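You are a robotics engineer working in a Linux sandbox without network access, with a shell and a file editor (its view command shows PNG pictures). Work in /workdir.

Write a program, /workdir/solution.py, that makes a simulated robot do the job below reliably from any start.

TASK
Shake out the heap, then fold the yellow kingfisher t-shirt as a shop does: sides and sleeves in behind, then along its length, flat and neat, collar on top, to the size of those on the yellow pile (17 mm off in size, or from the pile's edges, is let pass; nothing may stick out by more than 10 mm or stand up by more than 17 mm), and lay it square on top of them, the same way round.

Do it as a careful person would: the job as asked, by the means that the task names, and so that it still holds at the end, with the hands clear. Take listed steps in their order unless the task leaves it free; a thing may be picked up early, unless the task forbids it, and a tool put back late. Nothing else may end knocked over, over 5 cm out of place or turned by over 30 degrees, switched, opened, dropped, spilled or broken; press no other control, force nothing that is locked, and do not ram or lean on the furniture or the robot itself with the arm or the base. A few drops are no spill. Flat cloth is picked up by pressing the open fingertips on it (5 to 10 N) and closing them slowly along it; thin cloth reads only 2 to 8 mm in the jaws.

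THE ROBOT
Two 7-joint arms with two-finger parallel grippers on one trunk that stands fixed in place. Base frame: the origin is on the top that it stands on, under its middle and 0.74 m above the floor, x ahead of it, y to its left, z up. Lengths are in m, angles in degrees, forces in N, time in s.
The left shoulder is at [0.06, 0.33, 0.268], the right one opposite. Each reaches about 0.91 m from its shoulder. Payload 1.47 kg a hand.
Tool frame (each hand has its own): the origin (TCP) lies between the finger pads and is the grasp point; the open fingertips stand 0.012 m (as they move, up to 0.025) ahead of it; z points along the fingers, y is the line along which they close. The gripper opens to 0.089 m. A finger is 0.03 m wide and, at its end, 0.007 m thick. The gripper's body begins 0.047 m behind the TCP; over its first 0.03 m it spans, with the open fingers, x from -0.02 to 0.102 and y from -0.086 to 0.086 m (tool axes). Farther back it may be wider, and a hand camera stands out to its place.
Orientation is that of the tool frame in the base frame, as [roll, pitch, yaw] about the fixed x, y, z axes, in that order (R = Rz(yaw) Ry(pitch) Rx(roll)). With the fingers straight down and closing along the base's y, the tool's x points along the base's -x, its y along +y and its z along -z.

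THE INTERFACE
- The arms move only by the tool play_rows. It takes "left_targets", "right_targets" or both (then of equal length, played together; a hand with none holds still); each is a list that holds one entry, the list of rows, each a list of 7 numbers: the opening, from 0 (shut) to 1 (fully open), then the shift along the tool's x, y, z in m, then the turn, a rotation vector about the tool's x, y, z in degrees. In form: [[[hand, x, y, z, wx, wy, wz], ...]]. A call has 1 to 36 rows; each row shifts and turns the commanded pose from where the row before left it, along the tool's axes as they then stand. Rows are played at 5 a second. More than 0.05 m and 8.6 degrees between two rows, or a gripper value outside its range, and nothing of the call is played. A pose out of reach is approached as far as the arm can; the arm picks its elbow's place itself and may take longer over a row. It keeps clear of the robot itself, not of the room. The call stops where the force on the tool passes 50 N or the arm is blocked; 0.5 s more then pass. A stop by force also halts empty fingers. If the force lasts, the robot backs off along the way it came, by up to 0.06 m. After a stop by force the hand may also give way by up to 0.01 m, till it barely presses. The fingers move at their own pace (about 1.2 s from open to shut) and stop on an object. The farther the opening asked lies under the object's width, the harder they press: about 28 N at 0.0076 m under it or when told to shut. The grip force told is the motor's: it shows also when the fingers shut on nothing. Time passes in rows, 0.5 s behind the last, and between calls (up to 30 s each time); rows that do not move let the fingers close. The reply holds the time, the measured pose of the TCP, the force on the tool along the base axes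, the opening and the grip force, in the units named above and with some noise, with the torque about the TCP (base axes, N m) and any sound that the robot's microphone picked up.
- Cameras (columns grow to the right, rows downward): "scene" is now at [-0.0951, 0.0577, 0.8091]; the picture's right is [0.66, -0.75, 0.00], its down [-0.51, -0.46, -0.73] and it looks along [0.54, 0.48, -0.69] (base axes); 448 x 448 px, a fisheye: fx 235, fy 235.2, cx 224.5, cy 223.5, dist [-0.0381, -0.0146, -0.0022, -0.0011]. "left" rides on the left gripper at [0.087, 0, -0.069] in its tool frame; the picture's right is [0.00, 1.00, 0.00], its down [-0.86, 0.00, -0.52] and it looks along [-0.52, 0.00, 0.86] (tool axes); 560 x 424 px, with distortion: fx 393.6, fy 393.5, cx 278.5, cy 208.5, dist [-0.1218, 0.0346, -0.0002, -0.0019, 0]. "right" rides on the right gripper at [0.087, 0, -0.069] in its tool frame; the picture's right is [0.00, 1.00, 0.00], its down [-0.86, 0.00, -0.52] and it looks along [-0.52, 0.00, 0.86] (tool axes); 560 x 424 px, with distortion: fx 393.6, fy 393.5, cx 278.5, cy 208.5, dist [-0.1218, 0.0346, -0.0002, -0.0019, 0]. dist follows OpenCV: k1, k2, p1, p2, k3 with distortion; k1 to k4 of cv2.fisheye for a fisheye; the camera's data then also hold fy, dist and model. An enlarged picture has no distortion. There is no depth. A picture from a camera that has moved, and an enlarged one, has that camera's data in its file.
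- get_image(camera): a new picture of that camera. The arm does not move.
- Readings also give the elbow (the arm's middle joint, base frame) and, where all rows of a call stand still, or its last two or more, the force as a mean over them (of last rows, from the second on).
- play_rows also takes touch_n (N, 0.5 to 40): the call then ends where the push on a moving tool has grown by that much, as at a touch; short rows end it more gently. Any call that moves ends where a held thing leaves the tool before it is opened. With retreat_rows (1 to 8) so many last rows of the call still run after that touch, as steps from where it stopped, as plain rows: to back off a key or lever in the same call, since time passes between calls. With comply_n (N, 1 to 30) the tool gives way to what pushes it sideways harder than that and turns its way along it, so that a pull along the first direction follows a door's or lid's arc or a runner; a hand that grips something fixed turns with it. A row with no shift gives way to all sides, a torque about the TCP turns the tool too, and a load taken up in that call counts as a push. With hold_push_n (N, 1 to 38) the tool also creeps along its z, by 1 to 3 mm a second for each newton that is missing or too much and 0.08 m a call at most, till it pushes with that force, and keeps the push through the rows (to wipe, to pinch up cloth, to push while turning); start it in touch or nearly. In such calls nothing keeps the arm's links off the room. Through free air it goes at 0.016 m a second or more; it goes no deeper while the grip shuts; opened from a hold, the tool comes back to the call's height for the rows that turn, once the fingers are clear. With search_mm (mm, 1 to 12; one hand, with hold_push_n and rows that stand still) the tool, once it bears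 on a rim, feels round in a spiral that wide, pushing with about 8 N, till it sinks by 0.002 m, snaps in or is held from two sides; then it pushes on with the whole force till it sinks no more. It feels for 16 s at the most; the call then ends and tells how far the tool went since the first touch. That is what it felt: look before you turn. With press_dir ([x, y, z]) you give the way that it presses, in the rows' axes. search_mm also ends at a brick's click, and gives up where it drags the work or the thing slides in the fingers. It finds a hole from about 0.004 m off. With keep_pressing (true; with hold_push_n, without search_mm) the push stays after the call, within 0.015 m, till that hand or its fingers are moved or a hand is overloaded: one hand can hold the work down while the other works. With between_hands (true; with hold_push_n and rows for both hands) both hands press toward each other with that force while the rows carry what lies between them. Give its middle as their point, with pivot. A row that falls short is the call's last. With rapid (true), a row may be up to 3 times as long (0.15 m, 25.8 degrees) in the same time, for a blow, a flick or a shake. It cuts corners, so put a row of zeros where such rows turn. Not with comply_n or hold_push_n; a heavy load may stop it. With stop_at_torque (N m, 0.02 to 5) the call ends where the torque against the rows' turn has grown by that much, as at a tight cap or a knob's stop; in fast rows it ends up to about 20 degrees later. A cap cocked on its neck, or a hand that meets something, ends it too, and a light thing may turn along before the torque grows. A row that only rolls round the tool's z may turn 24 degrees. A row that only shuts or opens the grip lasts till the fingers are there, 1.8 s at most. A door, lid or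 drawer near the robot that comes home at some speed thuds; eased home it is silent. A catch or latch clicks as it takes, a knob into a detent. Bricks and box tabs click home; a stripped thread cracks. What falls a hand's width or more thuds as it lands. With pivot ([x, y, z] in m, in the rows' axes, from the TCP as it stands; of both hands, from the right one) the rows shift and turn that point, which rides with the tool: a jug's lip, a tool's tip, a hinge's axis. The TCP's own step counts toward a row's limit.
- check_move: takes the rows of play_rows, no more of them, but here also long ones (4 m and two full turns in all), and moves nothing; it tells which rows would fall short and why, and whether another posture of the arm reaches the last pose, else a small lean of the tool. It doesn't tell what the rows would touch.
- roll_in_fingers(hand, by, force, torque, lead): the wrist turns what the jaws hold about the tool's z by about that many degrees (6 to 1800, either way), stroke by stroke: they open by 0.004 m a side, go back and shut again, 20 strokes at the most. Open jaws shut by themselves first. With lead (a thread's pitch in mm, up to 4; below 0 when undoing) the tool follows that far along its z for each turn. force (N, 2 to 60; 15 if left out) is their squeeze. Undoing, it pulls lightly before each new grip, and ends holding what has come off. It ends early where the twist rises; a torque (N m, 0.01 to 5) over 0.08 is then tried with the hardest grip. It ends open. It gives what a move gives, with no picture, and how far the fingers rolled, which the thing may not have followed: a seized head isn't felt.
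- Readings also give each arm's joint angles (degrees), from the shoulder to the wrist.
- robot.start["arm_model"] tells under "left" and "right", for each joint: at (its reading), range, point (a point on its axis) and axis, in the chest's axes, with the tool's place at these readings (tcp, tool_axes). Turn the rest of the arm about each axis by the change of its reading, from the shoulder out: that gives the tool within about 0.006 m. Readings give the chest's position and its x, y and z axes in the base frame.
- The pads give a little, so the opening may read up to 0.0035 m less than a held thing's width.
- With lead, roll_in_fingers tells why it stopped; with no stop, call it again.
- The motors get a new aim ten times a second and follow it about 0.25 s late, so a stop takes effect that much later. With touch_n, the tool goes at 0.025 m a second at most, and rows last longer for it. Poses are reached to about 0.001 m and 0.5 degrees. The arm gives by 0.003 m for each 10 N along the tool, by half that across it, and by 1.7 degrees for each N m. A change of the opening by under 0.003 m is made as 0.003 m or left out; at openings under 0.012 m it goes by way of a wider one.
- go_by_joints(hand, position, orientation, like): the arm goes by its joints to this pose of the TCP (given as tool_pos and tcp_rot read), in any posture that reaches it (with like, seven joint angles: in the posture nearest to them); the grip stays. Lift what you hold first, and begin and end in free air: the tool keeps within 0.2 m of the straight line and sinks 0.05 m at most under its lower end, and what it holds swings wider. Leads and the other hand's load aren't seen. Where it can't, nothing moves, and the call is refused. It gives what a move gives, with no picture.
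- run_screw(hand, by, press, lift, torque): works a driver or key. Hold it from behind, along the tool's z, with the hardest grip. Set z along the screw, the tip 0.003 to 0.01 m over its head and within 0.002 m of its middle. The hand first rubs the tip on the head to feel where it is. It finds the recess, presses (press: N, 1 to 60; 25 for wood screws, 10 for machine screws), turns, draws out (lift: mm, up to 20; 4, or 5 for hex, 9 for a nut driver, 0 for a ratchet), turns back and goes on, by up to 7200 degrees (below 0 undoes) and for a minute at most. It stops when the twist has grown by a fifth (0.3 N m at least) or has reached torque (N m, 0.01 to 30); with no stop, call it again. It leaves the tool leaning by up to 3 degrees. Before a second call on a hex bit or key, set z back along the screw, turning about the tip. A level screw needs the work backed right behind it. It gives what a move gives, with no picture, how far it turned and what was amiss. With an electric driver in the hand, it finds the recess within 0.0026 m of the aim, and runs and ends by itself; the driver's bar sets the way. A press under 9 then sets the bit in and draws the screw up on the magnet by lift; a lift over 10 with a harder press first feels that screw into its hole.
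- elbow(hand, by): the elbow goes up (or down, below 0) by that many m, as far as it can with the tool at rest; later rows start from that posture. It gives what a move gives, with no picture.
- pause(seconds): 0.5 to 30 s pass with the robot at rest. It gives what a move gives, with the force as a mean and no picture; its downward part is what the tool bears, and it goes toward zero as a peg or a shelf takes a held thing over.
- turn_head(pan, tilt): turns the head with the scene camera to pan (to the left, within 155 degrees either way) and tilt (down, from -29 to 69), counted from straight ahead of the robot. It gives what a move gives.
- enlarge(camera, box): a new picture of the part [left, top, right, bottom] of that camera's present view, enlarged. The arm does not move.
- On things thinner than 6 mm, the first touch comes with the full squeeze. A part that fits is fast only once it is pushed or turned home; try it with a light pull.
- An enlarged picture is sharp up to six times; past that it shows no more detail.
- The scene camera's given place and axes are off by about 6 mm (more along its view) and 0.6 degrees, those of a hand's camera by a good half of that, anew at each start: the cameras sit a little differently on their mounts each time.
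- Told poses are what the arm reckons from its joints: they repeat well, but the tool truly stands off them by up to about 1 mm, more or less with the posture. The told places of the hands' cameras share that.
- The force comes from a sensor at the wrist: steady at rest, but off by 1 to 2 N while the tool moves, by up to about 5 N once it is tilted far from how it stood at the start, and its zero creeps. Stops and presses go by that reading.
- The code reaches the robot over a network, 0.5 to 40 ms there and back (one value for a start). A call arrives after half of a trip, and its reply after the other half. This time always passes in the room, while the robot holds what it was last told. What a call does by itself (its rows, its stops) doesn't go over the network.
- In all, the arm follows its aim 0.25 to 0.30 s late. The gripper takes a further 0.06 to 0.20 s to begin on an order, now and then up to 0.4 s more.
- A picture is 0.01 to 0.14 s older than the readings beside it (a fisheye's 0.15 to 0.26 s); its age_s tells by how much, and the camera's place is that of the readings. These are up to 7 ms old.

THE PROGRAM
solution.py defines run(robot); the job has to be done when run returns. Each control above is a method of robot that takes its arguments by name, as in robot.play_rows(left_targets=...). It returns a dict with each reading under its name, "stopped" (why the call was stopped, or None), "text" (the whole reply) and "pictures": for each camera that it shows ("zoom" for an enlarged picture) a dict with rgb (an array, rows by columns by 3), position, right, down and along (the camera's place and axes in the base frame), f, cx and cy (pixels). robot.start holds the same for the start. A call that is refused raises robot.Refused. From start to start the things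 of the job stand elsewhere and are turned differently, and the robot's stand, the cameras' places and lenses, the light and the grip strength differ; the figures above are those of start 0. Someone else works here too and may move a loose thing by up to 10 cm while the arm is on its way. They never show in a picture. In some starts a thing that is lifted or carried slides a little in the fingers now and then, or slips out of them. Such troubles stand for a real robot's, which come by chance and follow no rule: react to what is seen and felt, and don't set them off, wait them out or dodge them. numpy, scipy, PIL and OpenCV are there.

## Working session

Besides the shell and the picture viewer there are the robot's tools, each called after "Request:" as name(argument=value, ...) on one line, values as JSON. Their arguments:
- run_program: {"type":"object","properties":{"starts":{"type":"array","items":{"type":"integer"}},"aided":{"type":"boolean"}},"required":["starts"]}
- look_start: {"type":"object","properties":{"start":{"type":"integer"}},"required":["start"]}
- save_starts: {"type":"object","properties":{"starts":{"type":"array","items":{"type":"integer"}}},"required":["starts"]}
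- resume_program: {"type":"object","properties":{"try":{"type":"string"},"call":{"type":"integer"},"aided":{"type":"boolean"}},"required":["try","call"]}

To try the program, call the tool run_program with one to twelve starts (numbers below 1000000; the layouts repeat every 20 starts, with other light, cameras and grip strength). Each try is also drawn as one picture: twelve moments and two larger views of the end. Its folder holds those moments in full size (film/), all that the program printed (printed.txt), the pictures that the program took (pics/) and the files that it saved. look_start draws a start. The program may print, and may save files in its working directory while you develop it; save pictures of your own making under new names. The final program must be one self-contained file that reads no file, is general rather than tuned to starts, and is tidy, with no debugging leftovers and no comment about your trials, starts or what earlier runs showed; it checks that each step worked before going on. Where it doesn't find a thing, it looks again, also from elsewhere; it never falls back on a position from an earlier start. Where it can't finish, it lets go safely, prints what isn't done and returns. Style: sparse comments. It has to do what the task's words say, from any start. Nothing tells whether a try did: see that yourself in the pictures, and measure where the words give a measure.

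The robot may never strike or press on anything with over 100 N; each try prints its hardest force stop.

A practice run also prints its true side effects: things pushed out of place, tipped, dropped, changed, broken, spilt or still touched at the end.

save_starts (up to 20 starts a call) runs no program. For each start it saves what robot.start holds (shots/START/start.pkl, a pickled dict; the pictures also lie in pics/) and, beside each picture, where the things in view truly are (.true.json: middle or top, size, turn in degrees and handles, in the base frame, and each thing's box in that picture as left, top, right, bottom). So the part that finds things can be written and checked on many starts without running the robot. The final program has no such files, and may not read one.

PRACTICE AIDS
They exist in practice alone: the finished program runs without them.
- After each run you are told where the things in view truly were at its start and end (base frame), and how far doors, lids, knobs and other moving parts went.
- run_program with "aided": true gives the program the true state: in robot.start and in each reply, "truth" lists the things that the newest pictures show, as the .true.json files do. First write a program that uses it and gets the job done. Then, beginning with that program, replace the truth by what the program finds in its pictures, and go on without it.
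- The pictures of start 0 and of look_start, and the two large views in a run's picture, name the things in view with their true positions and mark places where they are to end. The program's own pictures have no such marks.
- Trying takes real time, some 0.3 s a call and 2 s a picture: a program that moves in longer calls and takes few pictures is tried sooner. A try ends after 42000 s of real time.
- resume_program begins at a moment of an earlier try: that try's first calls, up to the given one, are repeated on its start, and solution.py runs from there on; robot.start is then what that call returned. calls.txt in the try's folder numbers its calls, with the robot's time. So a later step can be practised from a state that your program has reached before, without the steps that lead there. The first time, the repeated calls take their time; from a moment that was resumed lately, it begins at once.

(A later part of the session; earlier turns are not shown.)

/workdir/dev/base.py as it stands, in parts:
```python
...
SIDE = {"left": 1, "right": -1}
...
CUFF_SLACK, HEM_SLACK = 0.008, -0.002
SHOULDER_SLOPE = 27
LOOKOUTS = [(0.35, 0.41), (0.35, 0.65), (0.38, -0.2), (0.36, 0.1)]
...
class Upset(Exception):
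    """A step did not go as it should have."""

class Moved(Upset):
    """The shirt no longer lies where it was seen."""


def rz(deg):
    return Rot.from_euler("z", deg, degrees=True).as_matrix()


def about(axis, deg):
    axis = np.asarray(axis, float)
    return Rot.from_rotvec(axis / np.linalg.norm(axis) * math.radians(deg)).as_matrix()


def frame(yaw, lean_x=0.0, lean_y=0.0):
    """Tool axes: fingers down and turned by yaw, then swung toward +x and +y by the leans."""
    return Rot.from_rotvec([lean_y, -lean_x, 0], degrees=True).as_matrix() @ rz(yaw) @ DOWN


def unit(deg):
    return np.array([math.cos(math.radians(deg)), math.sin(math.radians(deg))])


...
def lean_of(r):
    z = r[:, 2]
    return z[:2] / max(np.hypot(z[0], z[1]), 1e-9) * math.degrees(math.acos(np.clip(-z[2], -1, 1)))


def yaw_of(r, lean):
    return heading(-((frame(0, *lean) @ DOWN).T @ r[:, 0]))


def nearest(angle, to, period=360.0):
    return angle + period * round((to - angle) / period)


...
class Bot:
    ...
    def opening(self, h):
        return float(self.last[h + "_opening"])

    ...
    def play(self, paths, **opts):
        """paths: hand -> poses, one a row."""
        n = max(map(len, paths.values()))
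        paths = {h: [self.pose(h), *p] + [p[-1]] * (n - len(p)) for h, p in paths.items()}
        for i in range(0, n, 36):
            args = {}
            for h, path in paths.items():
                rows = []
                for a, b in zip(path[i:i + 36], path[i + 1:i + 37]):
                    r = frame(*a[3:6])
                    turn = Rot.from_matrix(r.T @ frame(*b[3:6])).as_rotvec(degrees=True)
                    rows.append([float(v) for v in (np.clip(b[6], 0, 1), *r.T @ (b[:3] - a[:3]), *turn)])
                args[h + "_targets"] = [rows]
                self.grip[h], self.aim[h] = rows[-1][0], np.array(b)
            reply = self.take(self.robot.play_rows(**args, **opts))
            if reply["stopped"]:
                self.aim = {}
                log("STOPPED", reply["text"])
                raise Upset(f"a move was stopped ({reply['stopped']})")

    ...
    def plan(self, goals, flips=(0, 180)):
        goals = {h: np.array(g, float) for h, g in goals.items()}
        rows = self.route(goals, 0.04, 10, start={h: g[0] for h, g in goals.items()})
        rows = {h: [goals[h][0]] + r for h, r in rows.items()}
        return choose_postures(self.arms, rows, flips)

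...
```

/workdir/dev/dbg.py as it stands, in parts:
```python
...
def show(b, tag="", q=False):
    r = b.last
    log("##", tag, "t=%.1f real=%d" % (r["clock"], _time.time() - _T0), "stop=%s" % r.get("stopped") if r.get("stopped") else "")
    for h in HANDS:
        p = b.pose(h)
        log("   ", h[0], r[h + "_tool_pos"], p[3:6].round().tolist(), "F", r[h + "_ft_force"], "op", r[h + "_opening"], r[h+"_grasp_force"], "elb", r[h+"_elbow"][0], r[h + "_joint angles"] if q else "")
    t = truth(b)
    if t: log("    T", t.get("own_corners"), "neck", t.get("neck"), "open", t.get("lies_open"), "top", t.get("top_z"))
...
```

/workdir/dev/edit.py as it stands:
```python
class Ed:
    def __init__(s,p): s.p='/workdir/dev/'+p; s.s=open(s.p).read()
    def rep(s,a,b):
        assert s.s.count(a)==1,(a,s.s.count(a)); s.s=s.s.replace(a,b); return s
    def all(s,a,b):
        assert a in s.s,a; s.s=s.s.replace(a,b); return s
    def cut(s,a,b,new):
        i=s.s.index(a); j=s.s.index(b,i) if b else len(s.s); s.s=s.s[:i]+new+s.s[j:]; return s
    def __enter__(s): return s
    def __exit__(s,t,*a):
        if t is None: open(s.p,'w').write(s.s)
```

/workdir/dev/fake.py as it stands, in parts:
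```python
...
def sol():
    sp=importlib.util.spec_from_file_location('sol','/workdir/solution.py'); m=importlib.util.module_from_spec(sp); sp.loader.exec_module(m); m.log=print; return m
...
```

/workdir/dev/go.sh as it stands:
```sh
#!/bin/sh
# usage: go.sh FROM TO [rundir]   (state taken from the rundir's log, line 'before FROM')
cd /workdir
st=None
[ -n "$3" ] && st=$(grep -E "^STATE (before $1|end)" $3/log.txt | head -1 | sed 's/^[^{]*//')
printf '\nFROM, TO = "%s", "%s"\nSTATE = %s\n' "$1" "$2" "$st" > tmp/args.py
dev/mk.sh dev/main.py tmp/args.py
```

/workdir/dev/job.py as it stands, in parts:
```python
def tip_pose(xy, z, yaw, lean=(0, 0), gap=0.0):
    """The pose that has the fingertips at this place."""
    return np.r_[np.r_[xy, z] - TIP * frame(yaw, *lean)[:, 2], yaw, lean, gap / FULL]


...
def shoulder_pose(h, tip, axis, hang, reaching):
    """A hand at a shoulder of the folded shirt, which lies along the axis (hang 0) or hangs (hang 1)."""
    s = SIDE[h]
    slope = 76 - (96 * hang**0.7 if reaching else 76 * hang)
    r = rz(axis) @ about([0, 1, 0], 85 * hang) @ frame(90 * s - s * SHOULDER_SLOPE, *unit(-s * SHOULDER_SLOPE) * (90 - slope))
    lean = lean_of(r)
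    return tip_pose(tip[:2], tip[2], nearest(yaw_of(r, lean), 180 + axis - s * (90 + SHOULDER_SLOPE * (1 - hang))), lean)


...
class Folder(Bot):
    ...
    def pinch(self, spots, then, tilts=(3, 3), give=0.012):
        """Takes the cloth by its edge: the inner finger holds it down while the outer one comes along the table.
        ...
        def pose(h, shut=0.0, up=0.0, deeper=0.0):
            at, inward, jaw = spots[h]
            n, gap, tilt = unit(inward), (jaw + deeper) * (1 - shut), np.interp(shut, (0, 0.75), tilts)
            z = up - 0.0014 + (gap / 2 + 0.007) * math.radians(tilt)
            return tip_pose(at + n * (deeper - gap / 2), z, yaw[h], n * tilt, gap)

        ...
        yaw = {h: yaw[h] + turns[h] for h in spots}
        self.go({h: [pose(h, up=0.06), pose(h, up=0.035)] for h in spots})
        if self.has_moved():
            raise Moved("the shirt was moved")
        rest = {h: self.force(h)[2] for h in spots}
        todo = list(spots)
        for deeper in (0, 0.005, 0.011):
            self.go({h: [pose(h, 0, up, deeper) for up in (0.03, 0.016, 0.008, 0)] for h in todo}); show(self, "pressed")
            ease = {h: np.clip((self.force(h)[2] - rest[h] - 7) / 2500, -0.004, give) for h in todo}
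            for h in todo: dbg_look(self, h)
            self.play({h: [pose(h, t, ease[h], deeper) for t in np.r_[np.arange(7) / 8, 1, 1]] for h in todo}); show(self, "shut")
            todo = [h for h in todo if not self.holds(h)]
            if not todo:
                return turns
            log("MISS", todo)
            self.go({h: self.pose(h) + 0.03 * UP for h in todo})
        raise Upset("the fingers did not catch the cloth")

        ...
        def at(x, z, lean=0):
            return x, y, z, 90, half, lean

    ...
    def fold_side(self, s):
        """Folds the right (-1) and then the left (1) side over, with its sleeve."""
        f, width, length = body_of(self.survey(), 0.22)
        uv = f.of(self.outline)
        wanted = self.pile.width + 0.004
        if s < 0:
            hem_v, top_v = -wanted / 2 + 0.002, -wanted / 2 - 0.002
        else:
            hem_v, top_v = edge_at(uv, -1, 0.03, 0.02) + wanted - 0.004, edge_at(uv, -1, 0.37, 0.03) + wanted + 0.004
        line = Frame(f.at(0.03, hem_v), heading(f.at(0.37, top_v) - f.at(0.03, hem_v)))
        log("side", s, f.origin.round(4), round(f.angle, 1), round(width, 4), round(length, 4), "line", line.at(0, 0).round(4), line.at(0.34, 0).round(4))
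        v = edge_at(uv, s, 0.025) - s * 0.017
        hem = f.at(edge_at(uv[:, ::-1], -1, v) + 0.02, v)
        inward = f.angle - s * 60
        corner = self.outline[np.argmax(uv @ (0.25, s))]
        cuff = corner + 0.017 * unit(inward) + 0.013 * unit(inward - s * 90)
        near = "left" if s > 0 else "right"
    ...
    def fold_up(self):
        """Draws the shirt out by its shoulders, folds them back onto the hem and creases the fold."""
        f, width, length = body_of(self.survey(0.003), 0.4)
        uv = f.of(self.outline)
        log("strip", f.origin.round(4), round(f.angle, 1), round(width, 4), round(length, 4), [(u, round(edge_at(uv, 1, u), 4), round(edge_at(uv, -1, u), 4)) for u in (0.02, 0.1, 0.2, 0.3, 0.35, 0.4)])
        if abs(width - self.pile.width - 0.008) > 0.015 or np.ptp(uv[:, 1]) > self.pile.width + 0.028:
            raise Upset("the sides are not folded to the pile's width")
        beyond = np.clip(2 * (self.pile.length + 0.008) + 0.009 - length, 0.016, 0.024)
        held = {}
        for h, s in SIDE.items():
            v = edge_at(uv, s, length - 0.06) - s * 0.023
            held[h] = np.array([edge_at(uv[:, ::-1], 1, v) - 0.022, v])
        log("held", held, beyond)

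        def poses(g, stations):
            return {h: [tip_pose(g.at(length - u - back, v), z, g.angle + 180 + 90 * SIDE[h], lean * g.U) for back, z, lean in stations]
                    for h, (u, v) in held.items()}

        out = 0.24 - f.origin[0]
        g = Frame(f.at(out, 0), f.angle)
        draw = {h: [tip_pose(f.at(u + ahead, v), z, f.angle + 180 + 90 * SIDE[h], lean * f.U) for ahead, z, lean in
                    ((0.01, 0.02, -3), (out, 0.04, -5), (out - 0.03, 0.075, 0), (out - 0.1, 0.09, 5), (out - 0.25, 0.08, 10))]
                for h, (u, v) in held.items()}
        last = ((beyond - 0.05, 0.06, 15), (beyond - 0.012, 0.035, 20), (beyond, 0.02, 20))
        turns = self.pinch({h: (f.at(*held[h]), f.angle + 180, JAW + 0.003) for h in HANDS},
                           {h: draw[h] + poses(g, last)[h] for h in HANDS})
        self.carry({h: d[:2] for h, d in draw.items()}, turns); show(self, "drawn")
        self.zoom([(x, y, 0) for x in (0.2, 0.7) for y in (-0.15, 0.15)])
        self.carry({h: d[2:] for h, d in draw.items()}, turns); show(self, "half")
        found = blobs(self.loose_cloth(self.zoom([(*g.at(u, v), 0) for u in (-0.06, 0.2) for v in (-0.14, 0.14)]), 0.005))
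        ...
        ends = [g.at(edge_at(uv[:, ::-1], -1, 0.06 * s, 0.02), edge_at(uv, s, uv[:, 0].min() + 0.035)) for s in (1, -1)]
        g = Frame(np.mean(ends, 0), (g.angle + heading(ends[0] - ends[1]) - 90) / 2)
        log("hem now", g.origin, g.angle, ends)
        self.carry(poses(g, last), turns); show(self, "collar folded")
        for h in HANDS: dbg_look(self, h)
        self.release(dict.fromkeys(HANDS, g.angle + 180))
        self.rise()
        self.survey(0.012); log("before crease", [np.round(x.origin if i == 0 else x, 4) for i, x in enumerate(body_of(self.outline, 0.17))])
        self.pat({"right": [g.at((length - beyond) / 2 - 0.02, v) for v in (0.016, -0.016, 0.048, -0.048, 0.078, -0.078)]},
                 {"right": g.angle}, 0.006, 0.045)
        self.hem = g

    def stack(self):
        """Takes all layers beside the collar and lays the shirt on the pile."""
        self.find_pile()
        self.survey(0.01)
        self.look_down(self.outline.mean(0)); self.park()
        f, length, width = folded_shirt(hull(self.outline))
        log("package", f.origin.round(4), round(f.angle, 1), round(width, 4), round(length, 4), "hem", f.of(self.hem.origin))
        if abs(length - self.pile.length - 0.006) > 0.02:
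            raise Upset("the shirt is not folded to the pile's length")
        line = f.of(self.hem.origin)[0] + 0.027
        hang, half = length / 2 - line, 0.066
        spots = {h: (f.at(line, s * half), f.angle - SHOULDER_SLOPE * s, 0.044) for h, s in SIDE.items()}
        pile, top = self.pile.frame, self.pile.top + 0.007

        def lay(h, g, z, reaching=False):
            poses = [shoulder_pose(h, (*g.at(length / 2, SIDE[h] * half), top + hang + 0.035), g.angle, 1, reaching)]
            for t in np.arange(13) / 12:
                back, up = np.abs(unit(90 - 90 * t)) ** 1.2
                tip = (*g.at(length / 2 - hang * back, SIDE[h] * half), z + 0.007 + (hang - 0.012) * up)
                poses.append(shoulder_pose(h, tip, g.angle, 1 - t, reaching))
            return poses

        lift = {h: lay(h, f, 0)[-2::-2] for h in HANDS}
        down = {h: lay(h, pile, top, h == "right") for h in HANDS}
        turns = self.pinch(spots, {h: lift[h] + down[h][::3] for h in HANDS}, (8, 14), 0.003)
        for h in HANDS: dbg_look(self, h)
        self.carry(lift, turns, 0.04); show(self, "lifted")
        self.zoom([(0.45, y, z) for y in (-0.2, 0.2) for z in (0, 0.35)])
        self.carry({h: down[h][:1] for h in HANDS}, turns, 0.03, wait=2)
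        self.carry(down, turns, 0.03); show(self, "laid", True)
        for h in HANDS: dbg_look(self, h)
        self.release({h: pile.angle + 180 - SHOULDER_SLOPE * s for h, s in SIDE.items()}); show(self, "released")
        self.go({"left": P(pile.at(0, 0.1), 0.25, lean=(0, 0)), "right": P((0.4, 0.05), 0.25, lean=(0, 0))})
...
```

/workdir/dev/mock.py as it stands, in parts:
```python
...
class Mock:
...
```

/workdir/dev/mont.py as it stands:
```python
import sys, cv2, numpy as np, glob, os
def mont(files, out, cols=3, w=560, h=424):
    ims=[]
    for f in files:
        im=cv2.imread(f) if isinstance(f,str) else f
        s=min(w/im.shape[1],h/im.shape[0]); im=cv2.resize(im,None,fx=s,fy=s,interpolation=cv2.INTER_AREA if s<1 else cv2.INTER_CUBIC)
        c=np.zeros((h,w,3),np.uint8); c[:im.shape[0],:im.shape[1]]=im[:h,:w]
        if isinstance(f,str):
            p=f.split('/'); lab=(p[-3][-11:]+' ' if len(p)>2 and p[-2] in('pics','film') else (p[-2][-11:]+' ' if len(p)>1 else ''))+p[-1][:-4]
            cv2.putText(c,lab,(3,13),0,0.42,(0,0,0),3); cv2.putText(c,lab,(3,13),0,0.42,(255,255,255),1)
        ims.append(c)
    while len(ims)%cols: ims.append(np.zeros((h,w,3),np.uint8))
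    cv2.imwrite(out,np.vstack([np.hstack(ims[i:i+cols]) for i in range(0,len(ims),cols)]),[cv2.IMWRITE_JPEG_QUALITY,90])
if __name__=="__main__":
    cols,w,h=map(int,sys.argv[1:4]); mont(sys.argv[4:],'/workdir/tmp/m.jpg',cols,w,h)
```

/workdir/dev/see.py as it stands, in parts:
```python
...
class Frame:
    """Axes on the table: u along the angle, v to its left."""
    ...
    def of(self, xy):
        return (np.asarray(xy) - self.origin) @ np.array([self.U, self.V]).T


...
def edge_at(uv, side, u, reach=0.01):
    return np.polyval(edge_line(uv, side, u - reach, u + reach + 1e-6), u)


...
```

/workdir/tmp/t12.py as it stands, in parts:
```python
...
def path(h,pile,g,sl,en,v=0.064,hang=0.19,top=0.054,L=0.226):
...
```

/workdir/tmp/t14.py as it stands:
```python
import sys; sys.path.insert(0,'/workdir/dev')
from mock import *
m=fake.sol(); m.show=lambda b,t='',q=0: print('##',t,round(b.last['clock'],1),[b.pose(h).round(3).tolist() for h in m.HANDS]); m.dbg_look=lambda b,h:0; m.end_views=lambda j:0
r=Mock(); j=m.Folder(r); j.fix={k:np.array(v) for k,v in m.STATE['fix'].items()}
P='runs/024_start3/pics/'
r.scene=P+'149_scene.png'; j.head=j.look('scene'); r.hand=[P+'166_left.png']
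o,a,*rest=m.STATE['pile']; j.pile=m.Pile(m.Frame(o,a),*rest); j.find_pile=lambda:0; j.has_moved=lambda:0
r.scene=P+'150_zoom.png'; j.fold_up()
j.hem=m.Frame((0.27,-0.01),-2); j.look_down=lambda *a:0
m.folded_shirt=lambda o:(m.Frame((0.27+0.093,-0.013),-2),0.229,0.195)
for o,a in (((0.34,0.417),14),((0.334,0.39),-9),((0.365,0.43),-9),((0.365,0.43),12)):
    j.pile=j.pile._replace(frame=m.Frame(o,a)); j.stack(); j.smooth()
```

View /workdir/tmp/m.jpg

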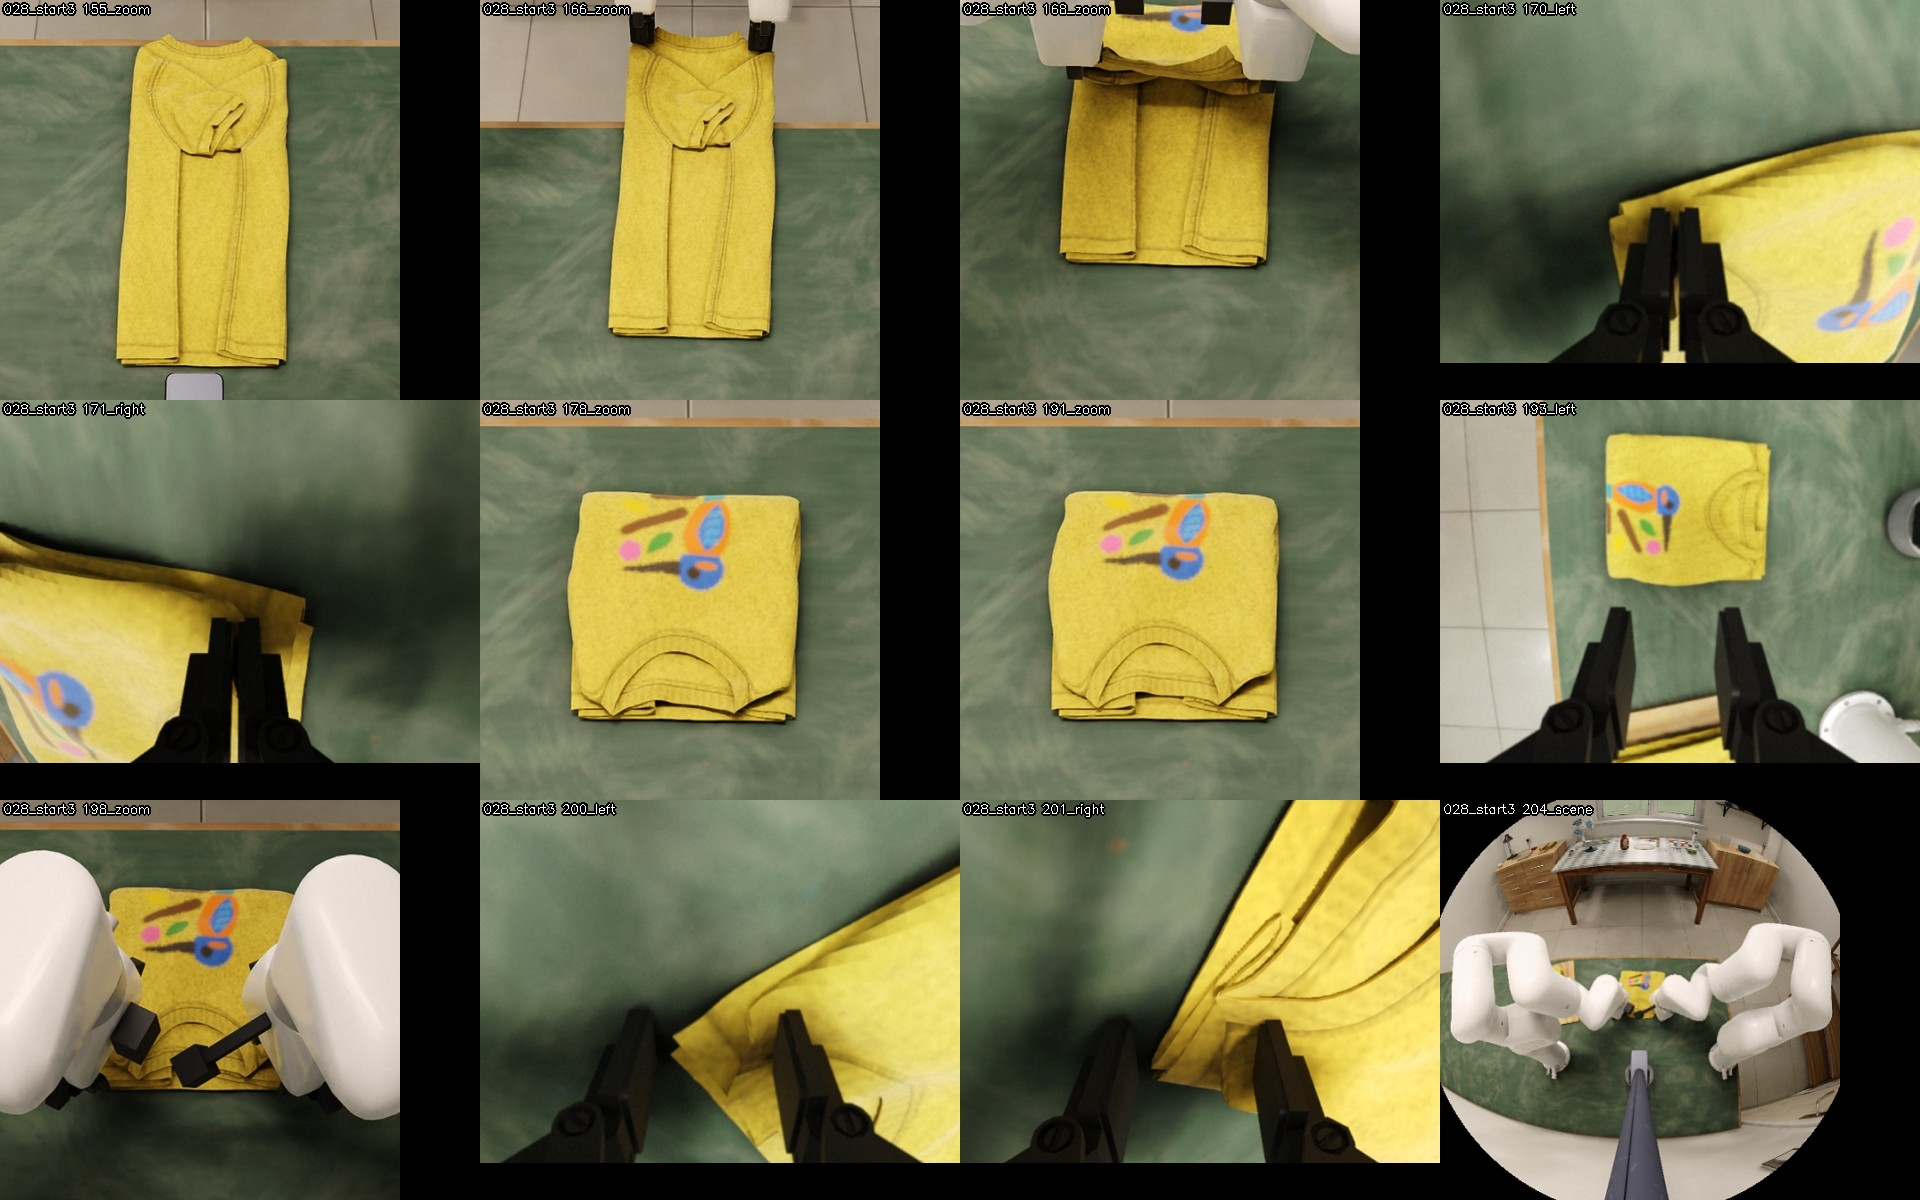

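```bash
cd /workdir && tail -8 runs/028_start3/calls.txt | cut -c1-900; ls runs/028_start3 runs/028_start3/film; grep -A3 -E "## (pressed|shut)" runs/026_start3/log.txt runs/027_start3/log.txt | grep -v " T " | cut -c1-200; grep -n "tilts\|def pinch" -A0 tmp/job_027.py; grep -n "self.pinch" tmp/job_027.py
```

```text
164 280.9 s go_by_joints
165 282.1 s play_rows
166 282.1 s enlarge
167 283.6 s play_rows
168 283.6 s get_image
169 283.6 s get_image
170 286.9 s play_rows
171 286.9 s get_image
runs/028_start3:
calls.txt
film
film.png
log.txt
pics
printed.txt
solution.py

runs/028_start3/film:
00_205s.png
01_206s.png
02_213s.png
03_226s.png
04_238s.png
05_247s.png
06_247s.png
07_260s.png
08_270s.png
09_287s.png
10_287s.png
11_287s.png
runs/026_start3/log.txt:## pressed t=224.1 real=23 
runs/026_start3/log.txt-    l [0.1095, 0.0619, 0.0272] [268.0, 3.0, -0.0] F [1.0, 1.7, 8.5] op 0.0303 2.0 elb 0.0032 
runs/026_start3/log.txt-    r [0.1073, -0.0714, 0.0272] [88.0, 3.0, -0.0] F [0.4, -1.8, 9.1] op 0.0309 0.8 elb -0.004 
runs/026_start3/log.txt:## shut t=226.4 real=52 
runs/026_start3/log.txt-    l [0.1232, 0.0595, 0.028] [268.0, 3.0, -0.0] F [-3.1, 1.0, 13.1] op 0.0054 4.8 elb 0.0091 
runs/026_start3/log.txt-    r [0.1218, -0.0705, 0.028] [88.0, 3.0, -0.0] F [-3.0, -0.3, 9.9] op 0.0048 5.4 elb 0.0001 
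--
runs/026_start3/log.txt:## pressed t=273.9 real=208 
runs/026_start3/log.txt-    l [0.5294, 0.0574, 0.0286] [298.0, -7.0, -4.0] F [0.2, 0.5, 2.1] op 0.0425 0.1 elb 0.262 
runs/026_start3/log.txt-    r [0.523, -0.092, 0.0282] [238.0, -7.0, 4.0] F [-0.1, -0.4, 2.5] op 0.0425 0.2 elb 0.297 
runs/026_start3/log.txt:## shut t=276.3 real=248 
runs/026_start3/log.txt-    l [0.5177, 0.0491, 0.0289] [298.0, -14.0, -7.0] F [2.4, 1.0, 9.4] op 0.0054 18.6 elb 0.2721 
runs/026_start3/log.txt-    r [0.5118, -0.0827, 0.0283] [238.0, -14.0, 9.0] F [1.9, -1.4, 10.2] op 0.0044 25.4 elb 0.3051 
--
runs/027_start3/log.txt:## pressed t=224.2 real=19 
runs/027_start3/log.txt-    l [0.1095, 0.0621, 0.0273] [268.0, 3.0, -0.0] F [0.8, 1.7, 9.5] op 0.0299 1.2 elb 0.005 
runs/027_start3/log.txt-    r [0.1074, -0.0713, 0.0275] [88.0, 3.0, -0.0] F [1.0, -1.0, 8.8] op 0.0313 1.3 elb -0.0039 
runs/027_start3/log.txt:## shut t=226.6 real=42 
runs/027_start3/log.txt-    l [0.1234, 0.0601, 0.0281] [268.0, 3.0, -0.0] F [-2.3, 1.6, 9.9] op 0.0061 3.4 elb 0.0099 
runs/027_start3/log.txt-    r [0.1222, -0.0699, 0.028] [88.0, 3.0, -0.0] F [-3.2, 0.3, 12.4] op 0.0061 3.3 elb 0.0011 
--
runs/027_start3/log.txt:## pressed t=275.0 real=171 
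runs/027_start3/log.txt-    l [0.5292, 0.0579, 0.0282] [298.0, -7.0, -4.0] F [0.5, 0.4, 3.0] op 0.0422 0.0 elb 0.261 
runs/027_start3/log.txt-    r [0.5239, -0.0933, 0.0286] [238.0, -7.0, 4.0] F [0.1, -0.6, 2.0] op 0.0425 0.1 elb 0.2968 
runs/027_start3/log.txt:## shut t=277.9 real=211 
runs/027_start3/log.txt-    l [0.5165, 0.0489, 0.0287] [298.0, -14.0, -8.0] F [1.3, 0.8, 10.2] op 0.0065 14.5 elb 0.2721 
runs/027_start3/log.txt-    r [0.5122, -0.0834, 0.0287] [238.0, -14.0, 8.0] F [2.1, -1.3, 10.8] op 0.0041 26.4 elb 0.3038 
103:    def pinch(self, spots, then, tilts=(3, 3), give=0.012):
--
111:            n, gap, tilt = unit(inward), (jaw + deeper) * (1 - shut), np.interp(shut, (0, 0.75), tilts)
177:        turns = self.pinch(spots, abreast(lift + [(x, y, z, 90, 0.235, lean) for x, z, lean in ((0.42, 0.5, 0), *down)], 0))
206:        turns = self.pinch(spots, abreast(lift + down + lift[1:] + (aside if abs(across - 90) < 60 else []), 90))
261:            self.carry(paths, self.pinch(spots, paths), 0.03)
309:        self.carry(paths, self.pinch(spots, paths), 0.048); show(self, "folded")
333:        self.carry(paths, self.pinch(spots, paths), 0.048); show(self, "hem folded")
366:        turns = self.pinch(spots, {h: lift[h] + lay[h][::3] for h in HANDS}, (8, 16), 0.003)
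```

View /workdir/runs/028_start3/film.png

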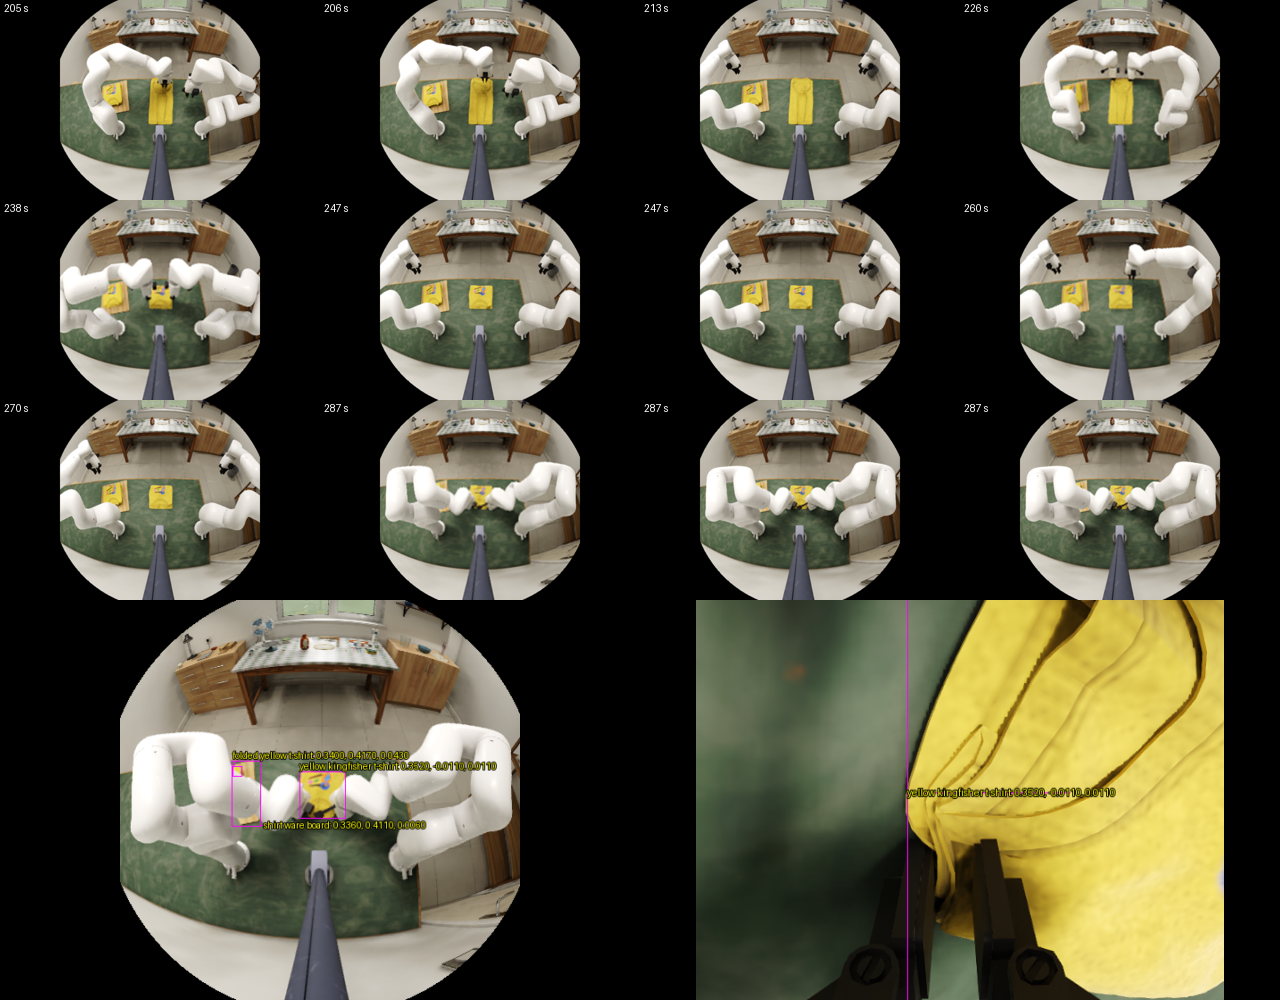

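```bash
cd /workdir
cat > tmp/t16.py <<'EOF'
import sys; sys.path.insert(0,'/workdir/dev')
from mock import *
m=fake.sol(); r=Mock(); j=m.Folder(r)
from itertools import product
def hp(h,tip,axis,hang,skew,ahead,tilt=12):
    s=m.SIDE[h]
    slope=90-tilt-(hang**0.7 if ahead else hang)*(90-tilt+ahead)
    R=m.rz(axis)@m.about([0,1,0],85*hang)@m.frame(90*s-s*skew,*m.unit(-s*skew)*(90-slope))
    lean=m.lean_of(R)
    return m.tip_pose(tip[:2],tip[2],m.nearest(m.yaw_of(R,lean),180+axis-s*(90+skew*(1-hang))),lean)
def lay(h,g,z,skew,ahead,half=0.075,length=0.229,hang=0.187,top=0.055):
    P=[hp(h,(*g.at(length/2,m.SIDE[h]*half),top+hang+0.035),g.angle,1,skew,ahead)]
    for t in np.arange(13)/12:
        back,up=np.abs(m.unit(90-90*t))**1.2
        P.append(hp(h,(*g.at(length/2-hang*back,m.SIDE[h]*half),z+0.007+(hang-0.012)*up),g.angle,1-t,skew,ahead))
    return P
for skew,ahead in product((0,10,18,27),(10,20,30,40,50)):
    out=[]
    for o,a in (((0.34,0.417),14),((0.334,0.39),-9),((0.368,0.43),-9),((0.368,0.43),12)):
        d=lay('right',m.Frame(o,a),0.055,skew,ahead)
        out.append(j.plan({'right':d[::2]})[1])
    print(skew,ahead,np.round(out,3))
EOF
python tmp/t16.py; P=runs/028_start3/pics; python dev/mont.py 2 840 636 $P/186_left.png $P/193_left.png
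```

```text
0 10 [-0.904 -0.386 -0.878 -1.121]
0 20 [-0.494 -0.214 -0.604 -0.73 ]
0 30 [-0.279 -0.03  -0.602 -0.552]
0 40 [ 0.027  0.052 -0.373 -0.169]
0 50 [ 0.062  0.044 -0.206  0.029]
10 10 [-0.507  0.052 -0.389 -0.715]
10 20 [-0.221  0.047 -0.246 -0.427]
10 30 [ 0.044  0.044 -0.098 -0.123]
10 40 [0.042 0.041 0.013 0.048]
10 50 [0.045 0.068 0.044 0.051]
18 10 [-0.227  0.057 -0.075 -0.423]
18 20 [ 0.042  0.056  0.06  -0.144]
18 30 [0.051 0.055 0.063 0.057]
18 40 [0.052 0.053 0.061 0.058]
18 50 [0.059 0.049 0.058 0.063]
27 10 [ 0.034  0.063  0.071 -0.158]
27 20 [0.043 0.07  0.077 0.052]
27 30 [0.072 0.07  0.043 0.044]
27 40 [0.039 0.064 0.043 0.045]
27 50 [0.051 0.055 0.074 0.056]
```

View /workdir/tmp/m.jpg

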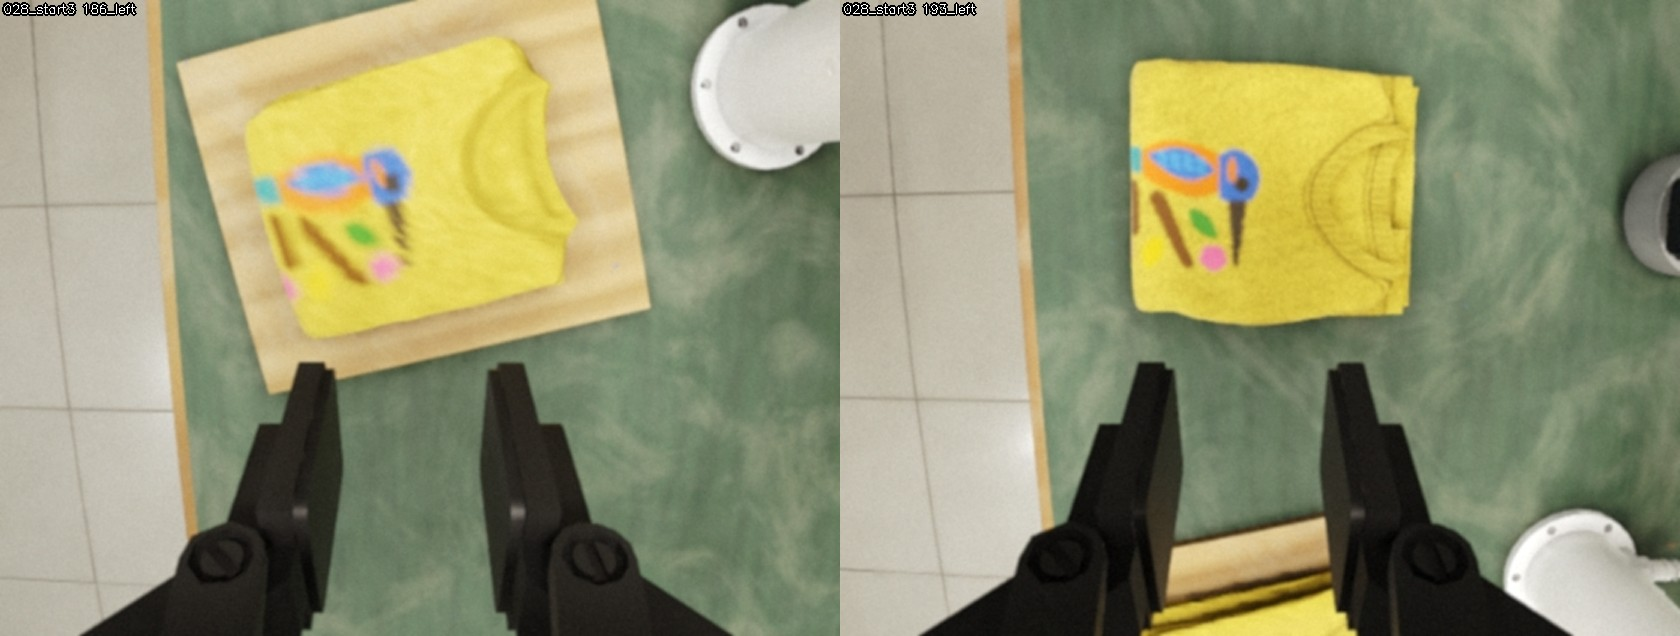

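```bash
cd /workdir && python - <<'EOF'
import sys; sys.path.insert(0,'dev')
from edit import Ed
with Ed('base.py') as e:
    e.rep('SHOULDER_SLOPE = 27','SKEW = 18')
    e.rep('''class Moved(Upset):''','''class Stopped(Upset):
    """A move ended early."""


class Moved(Upset):''')
    e.rep('raise Upset(f"a move was stopped','raise Stopped(f"a move was stopped')
with Ed('job.py') as e:
    e.all('SHOULDER_SLOPE','SKEW')
    e.rep('slope = 76 - (96 * hang**0.7 if reaching else 76 * hang)','slope = 78 - (108 * hang**0.7 if reaching else 78 * hang)')
    e.rep('def pinch(self, spots, then, tilts=(3, 3), give=0.012):','def pinch(self, spots, then, tilts=(3, 3), give=(-0.004, 0.012)):')
    e.rep('/ 2500, -0.004, give)','/ 2500, *give)')
    e.rep('''            self.play({h: [pose(h, t, ease[h], deeper) for t in np.r_[np.arange(7) / 8, 1, 1]] for h in todo}); show(self, "shut")
''','''            try:
                self.play({h: [pose(h, t, ease[h], deeper) for t in np.r_[np.arange(7) / 8, 1, 1]] for h in todo})
            except Stopped:
                left = {h: 1 - self.opening(h) / (spots[h][2] + deeper) for h in todo}
                self.play({h: [pose(h, t, ease[h] + 0.002, deeper) for t in (left[h], (left[h] + 1) / 2, 1, 1)] for h in todo})
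            show(self, "shut", True)
''')
    e.rep('beyond = np.clip(2 * (self.pile.length + 0.008) + 0.009 - length, 0.016, 0.024)','beyond = 0.04')
    e.rep('''g.at((length - beyond) / 2 - 0.02, v)''','''g.at((length - beyond) / 2 - 0.012, v)''')
    e.rep('''        line = f.of(self.hem.origin)[0] + 0.027
        hang, half = length / 2 - line, 0.066''','''        line = f.of(self.hem.origin)[0] + 0.024
        hang, half = length / 2 - line, 0.07''')
    e.rep('f.angle - SKEW * s, 0.044)','f.angle - SKEW * s, 0.042)')
    e.rep('(8, 14), 0.003)','(8, 12), (-0.002, 0.003))')
    e.rep('out = 0.24 - f.origin[0]','out = 0.25 - f.origin[0]')
    e.rep('(out, 0.04, -5)','(out, 0.04, 0)')
    e.rep('''hem_v, top_v = -wanted / 2 + 0.002, -wanted / 2 - 0.002''','''hem_v, top_v = -wanted / 2, -wanted / 2''')
    e.rep('''+ wanted - 0.004, edge_at(uv, -1, 0.37, 0.03) + wanted + 0.004''','''+ wanted, edge_at(uv, -1, 0.37, 0.03) + wanted''')
EOF
dev/go.sh up views runs/024_start3
sed -i -E "s/j.hem=m.Frame\(\([0-9.]+,-0.01\),-2\)/j.hem=m.Frame((0.25,-0.01),-2)/; s/\(m.Frame\(\([0-9.+]+,-0.013\)/(m.Frame((0.345,-0.013)/" tmp/t14.py;  python tmp/t14.py | grep -E "room|REFUSED|Error" | cut -c1-200
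```

```text
stage room 0.015 {'left': ([-13.0, 29.0, 50.0, 103.0, -26.0, 60.0, 134.0], np.float64(0.0)), 'right': ([-19.0, 21.0, 50.0, 112.0, -20.0, 56.0, 133.0], np.float64(0.0))}
stage room 0.041 {'right': ([55.0, -5.0, 0.0, 136.0, -0.0, 49.0, 57.0], np.float64(0.0))}
stage room -0.002 {'left': ([2.0, -34.0, 50.0, 151.0, 31.0, 56.0, 99.0], np.float64(180.0)), 'right': ([52.0, -26.0, 0.0, 156.0, -0.0, 51.0, -54.0], np.float64(0.0))}
stage room 0.005 {'left': ([-65.0, -55.0, 25.0, 159.0, 21.0, 75.0, -42.0], np.float64(0.0))}
stage room -0.016 {'left': ([29.0, -24.0, 25.0, 152.0, 13.0, 51.0, 113.0], np.float64(180.0)), 'right': ([52.0, -26.0, 0.0, 156.0, -0.0, 51.0, -54.0], np.float64(0.0))}
stage room -0.007 {'left': ([-62.0, -50.0, 25.0, 157.0, 20.0, 72.0, -61.0], np.float64(0.0))}
stage room 0.007 {'left': ([54.0, -22.0, 0.0, 152.0, 0.0, 50.0, 124.0], np.float64(180.0)), 'right': ([52.0, -26.0, 0.0, 156.0, -0.0, 51.0, -54.0], np.float64(0.0))}
stage room 0.007 {'left': ([-64.0, -37.0, 25.0, 150.0, 16.0, 65.0, -60.0], np.float64(0.0))}
stage room 0.007 {'left': ([29.0, -24.0, 25.0, 152.0, 13.0, 51.0, 113.0], np.float64(180.0)), 'right': ([52.0, -26.0, 0.0, 156.0, -0.0, 51.0, -54.0], np.float64(0.0))}
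stage room 0.014 {'left': ([-63.0, -46.0, 25.0, 155.0, 19.0, 70.0, -40.0], np.float64(0.0))}
```

Request:
resume_program(try="runs/024_start3", call=121, aided=true)

```text
start 3: the program ran to its end; ended at 301 s after 61 calls; force stops 0; side effects: ts tee is still touched; picture: runs/029_start3/film.png
truly, at the start (base frame, m): yellow kingfisher t-shirt middle [0.281, 0.093, 0.032], its own corners (two of the hem, then the upper outer ends) [[0.285, 0.014, 0.001], [0.276, 0.086, 0.001], [0.379, 0.142, 0.001], [0.204, 0.038, 0.001]], the middle of its top edge [0.303, 0.177, 0.005], 21% lying open; folded yellow t-shirt middle [0.34, 0.417, 0.043], turned 104.0 degrees; folded yellow t-shirt middle [0.33, 0.405, 0.022], turned 102.0 degrees; shirt ware board middle [0.336, 0.411, 0.006], turned 103.0 degrees
truly, at the end (base frame, m): yellow kingfisher t-shirt middle [0.363, 0.418, 0.066], its own corners (two of the hem, then the upper outer ends) [[0.268, 0.37, 0.063], [0.247, 0.415, 0.07], [0.399, 0.404, 0.058], [0.375, 0.427, 0.076]], the middle of its top edge [0.251, 0.398, 0.061], 28% lying open; folded yellow t-shirt middle [0.34, 0.417, 0.043], turned 104.0 degrees; folded yellow t-shirt middle [0.33, 0.405, 0.022], turned 102.0 degrees; shirt ware board middle [0.336, 0.411, 0.006], turned 103.0 degrees
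```

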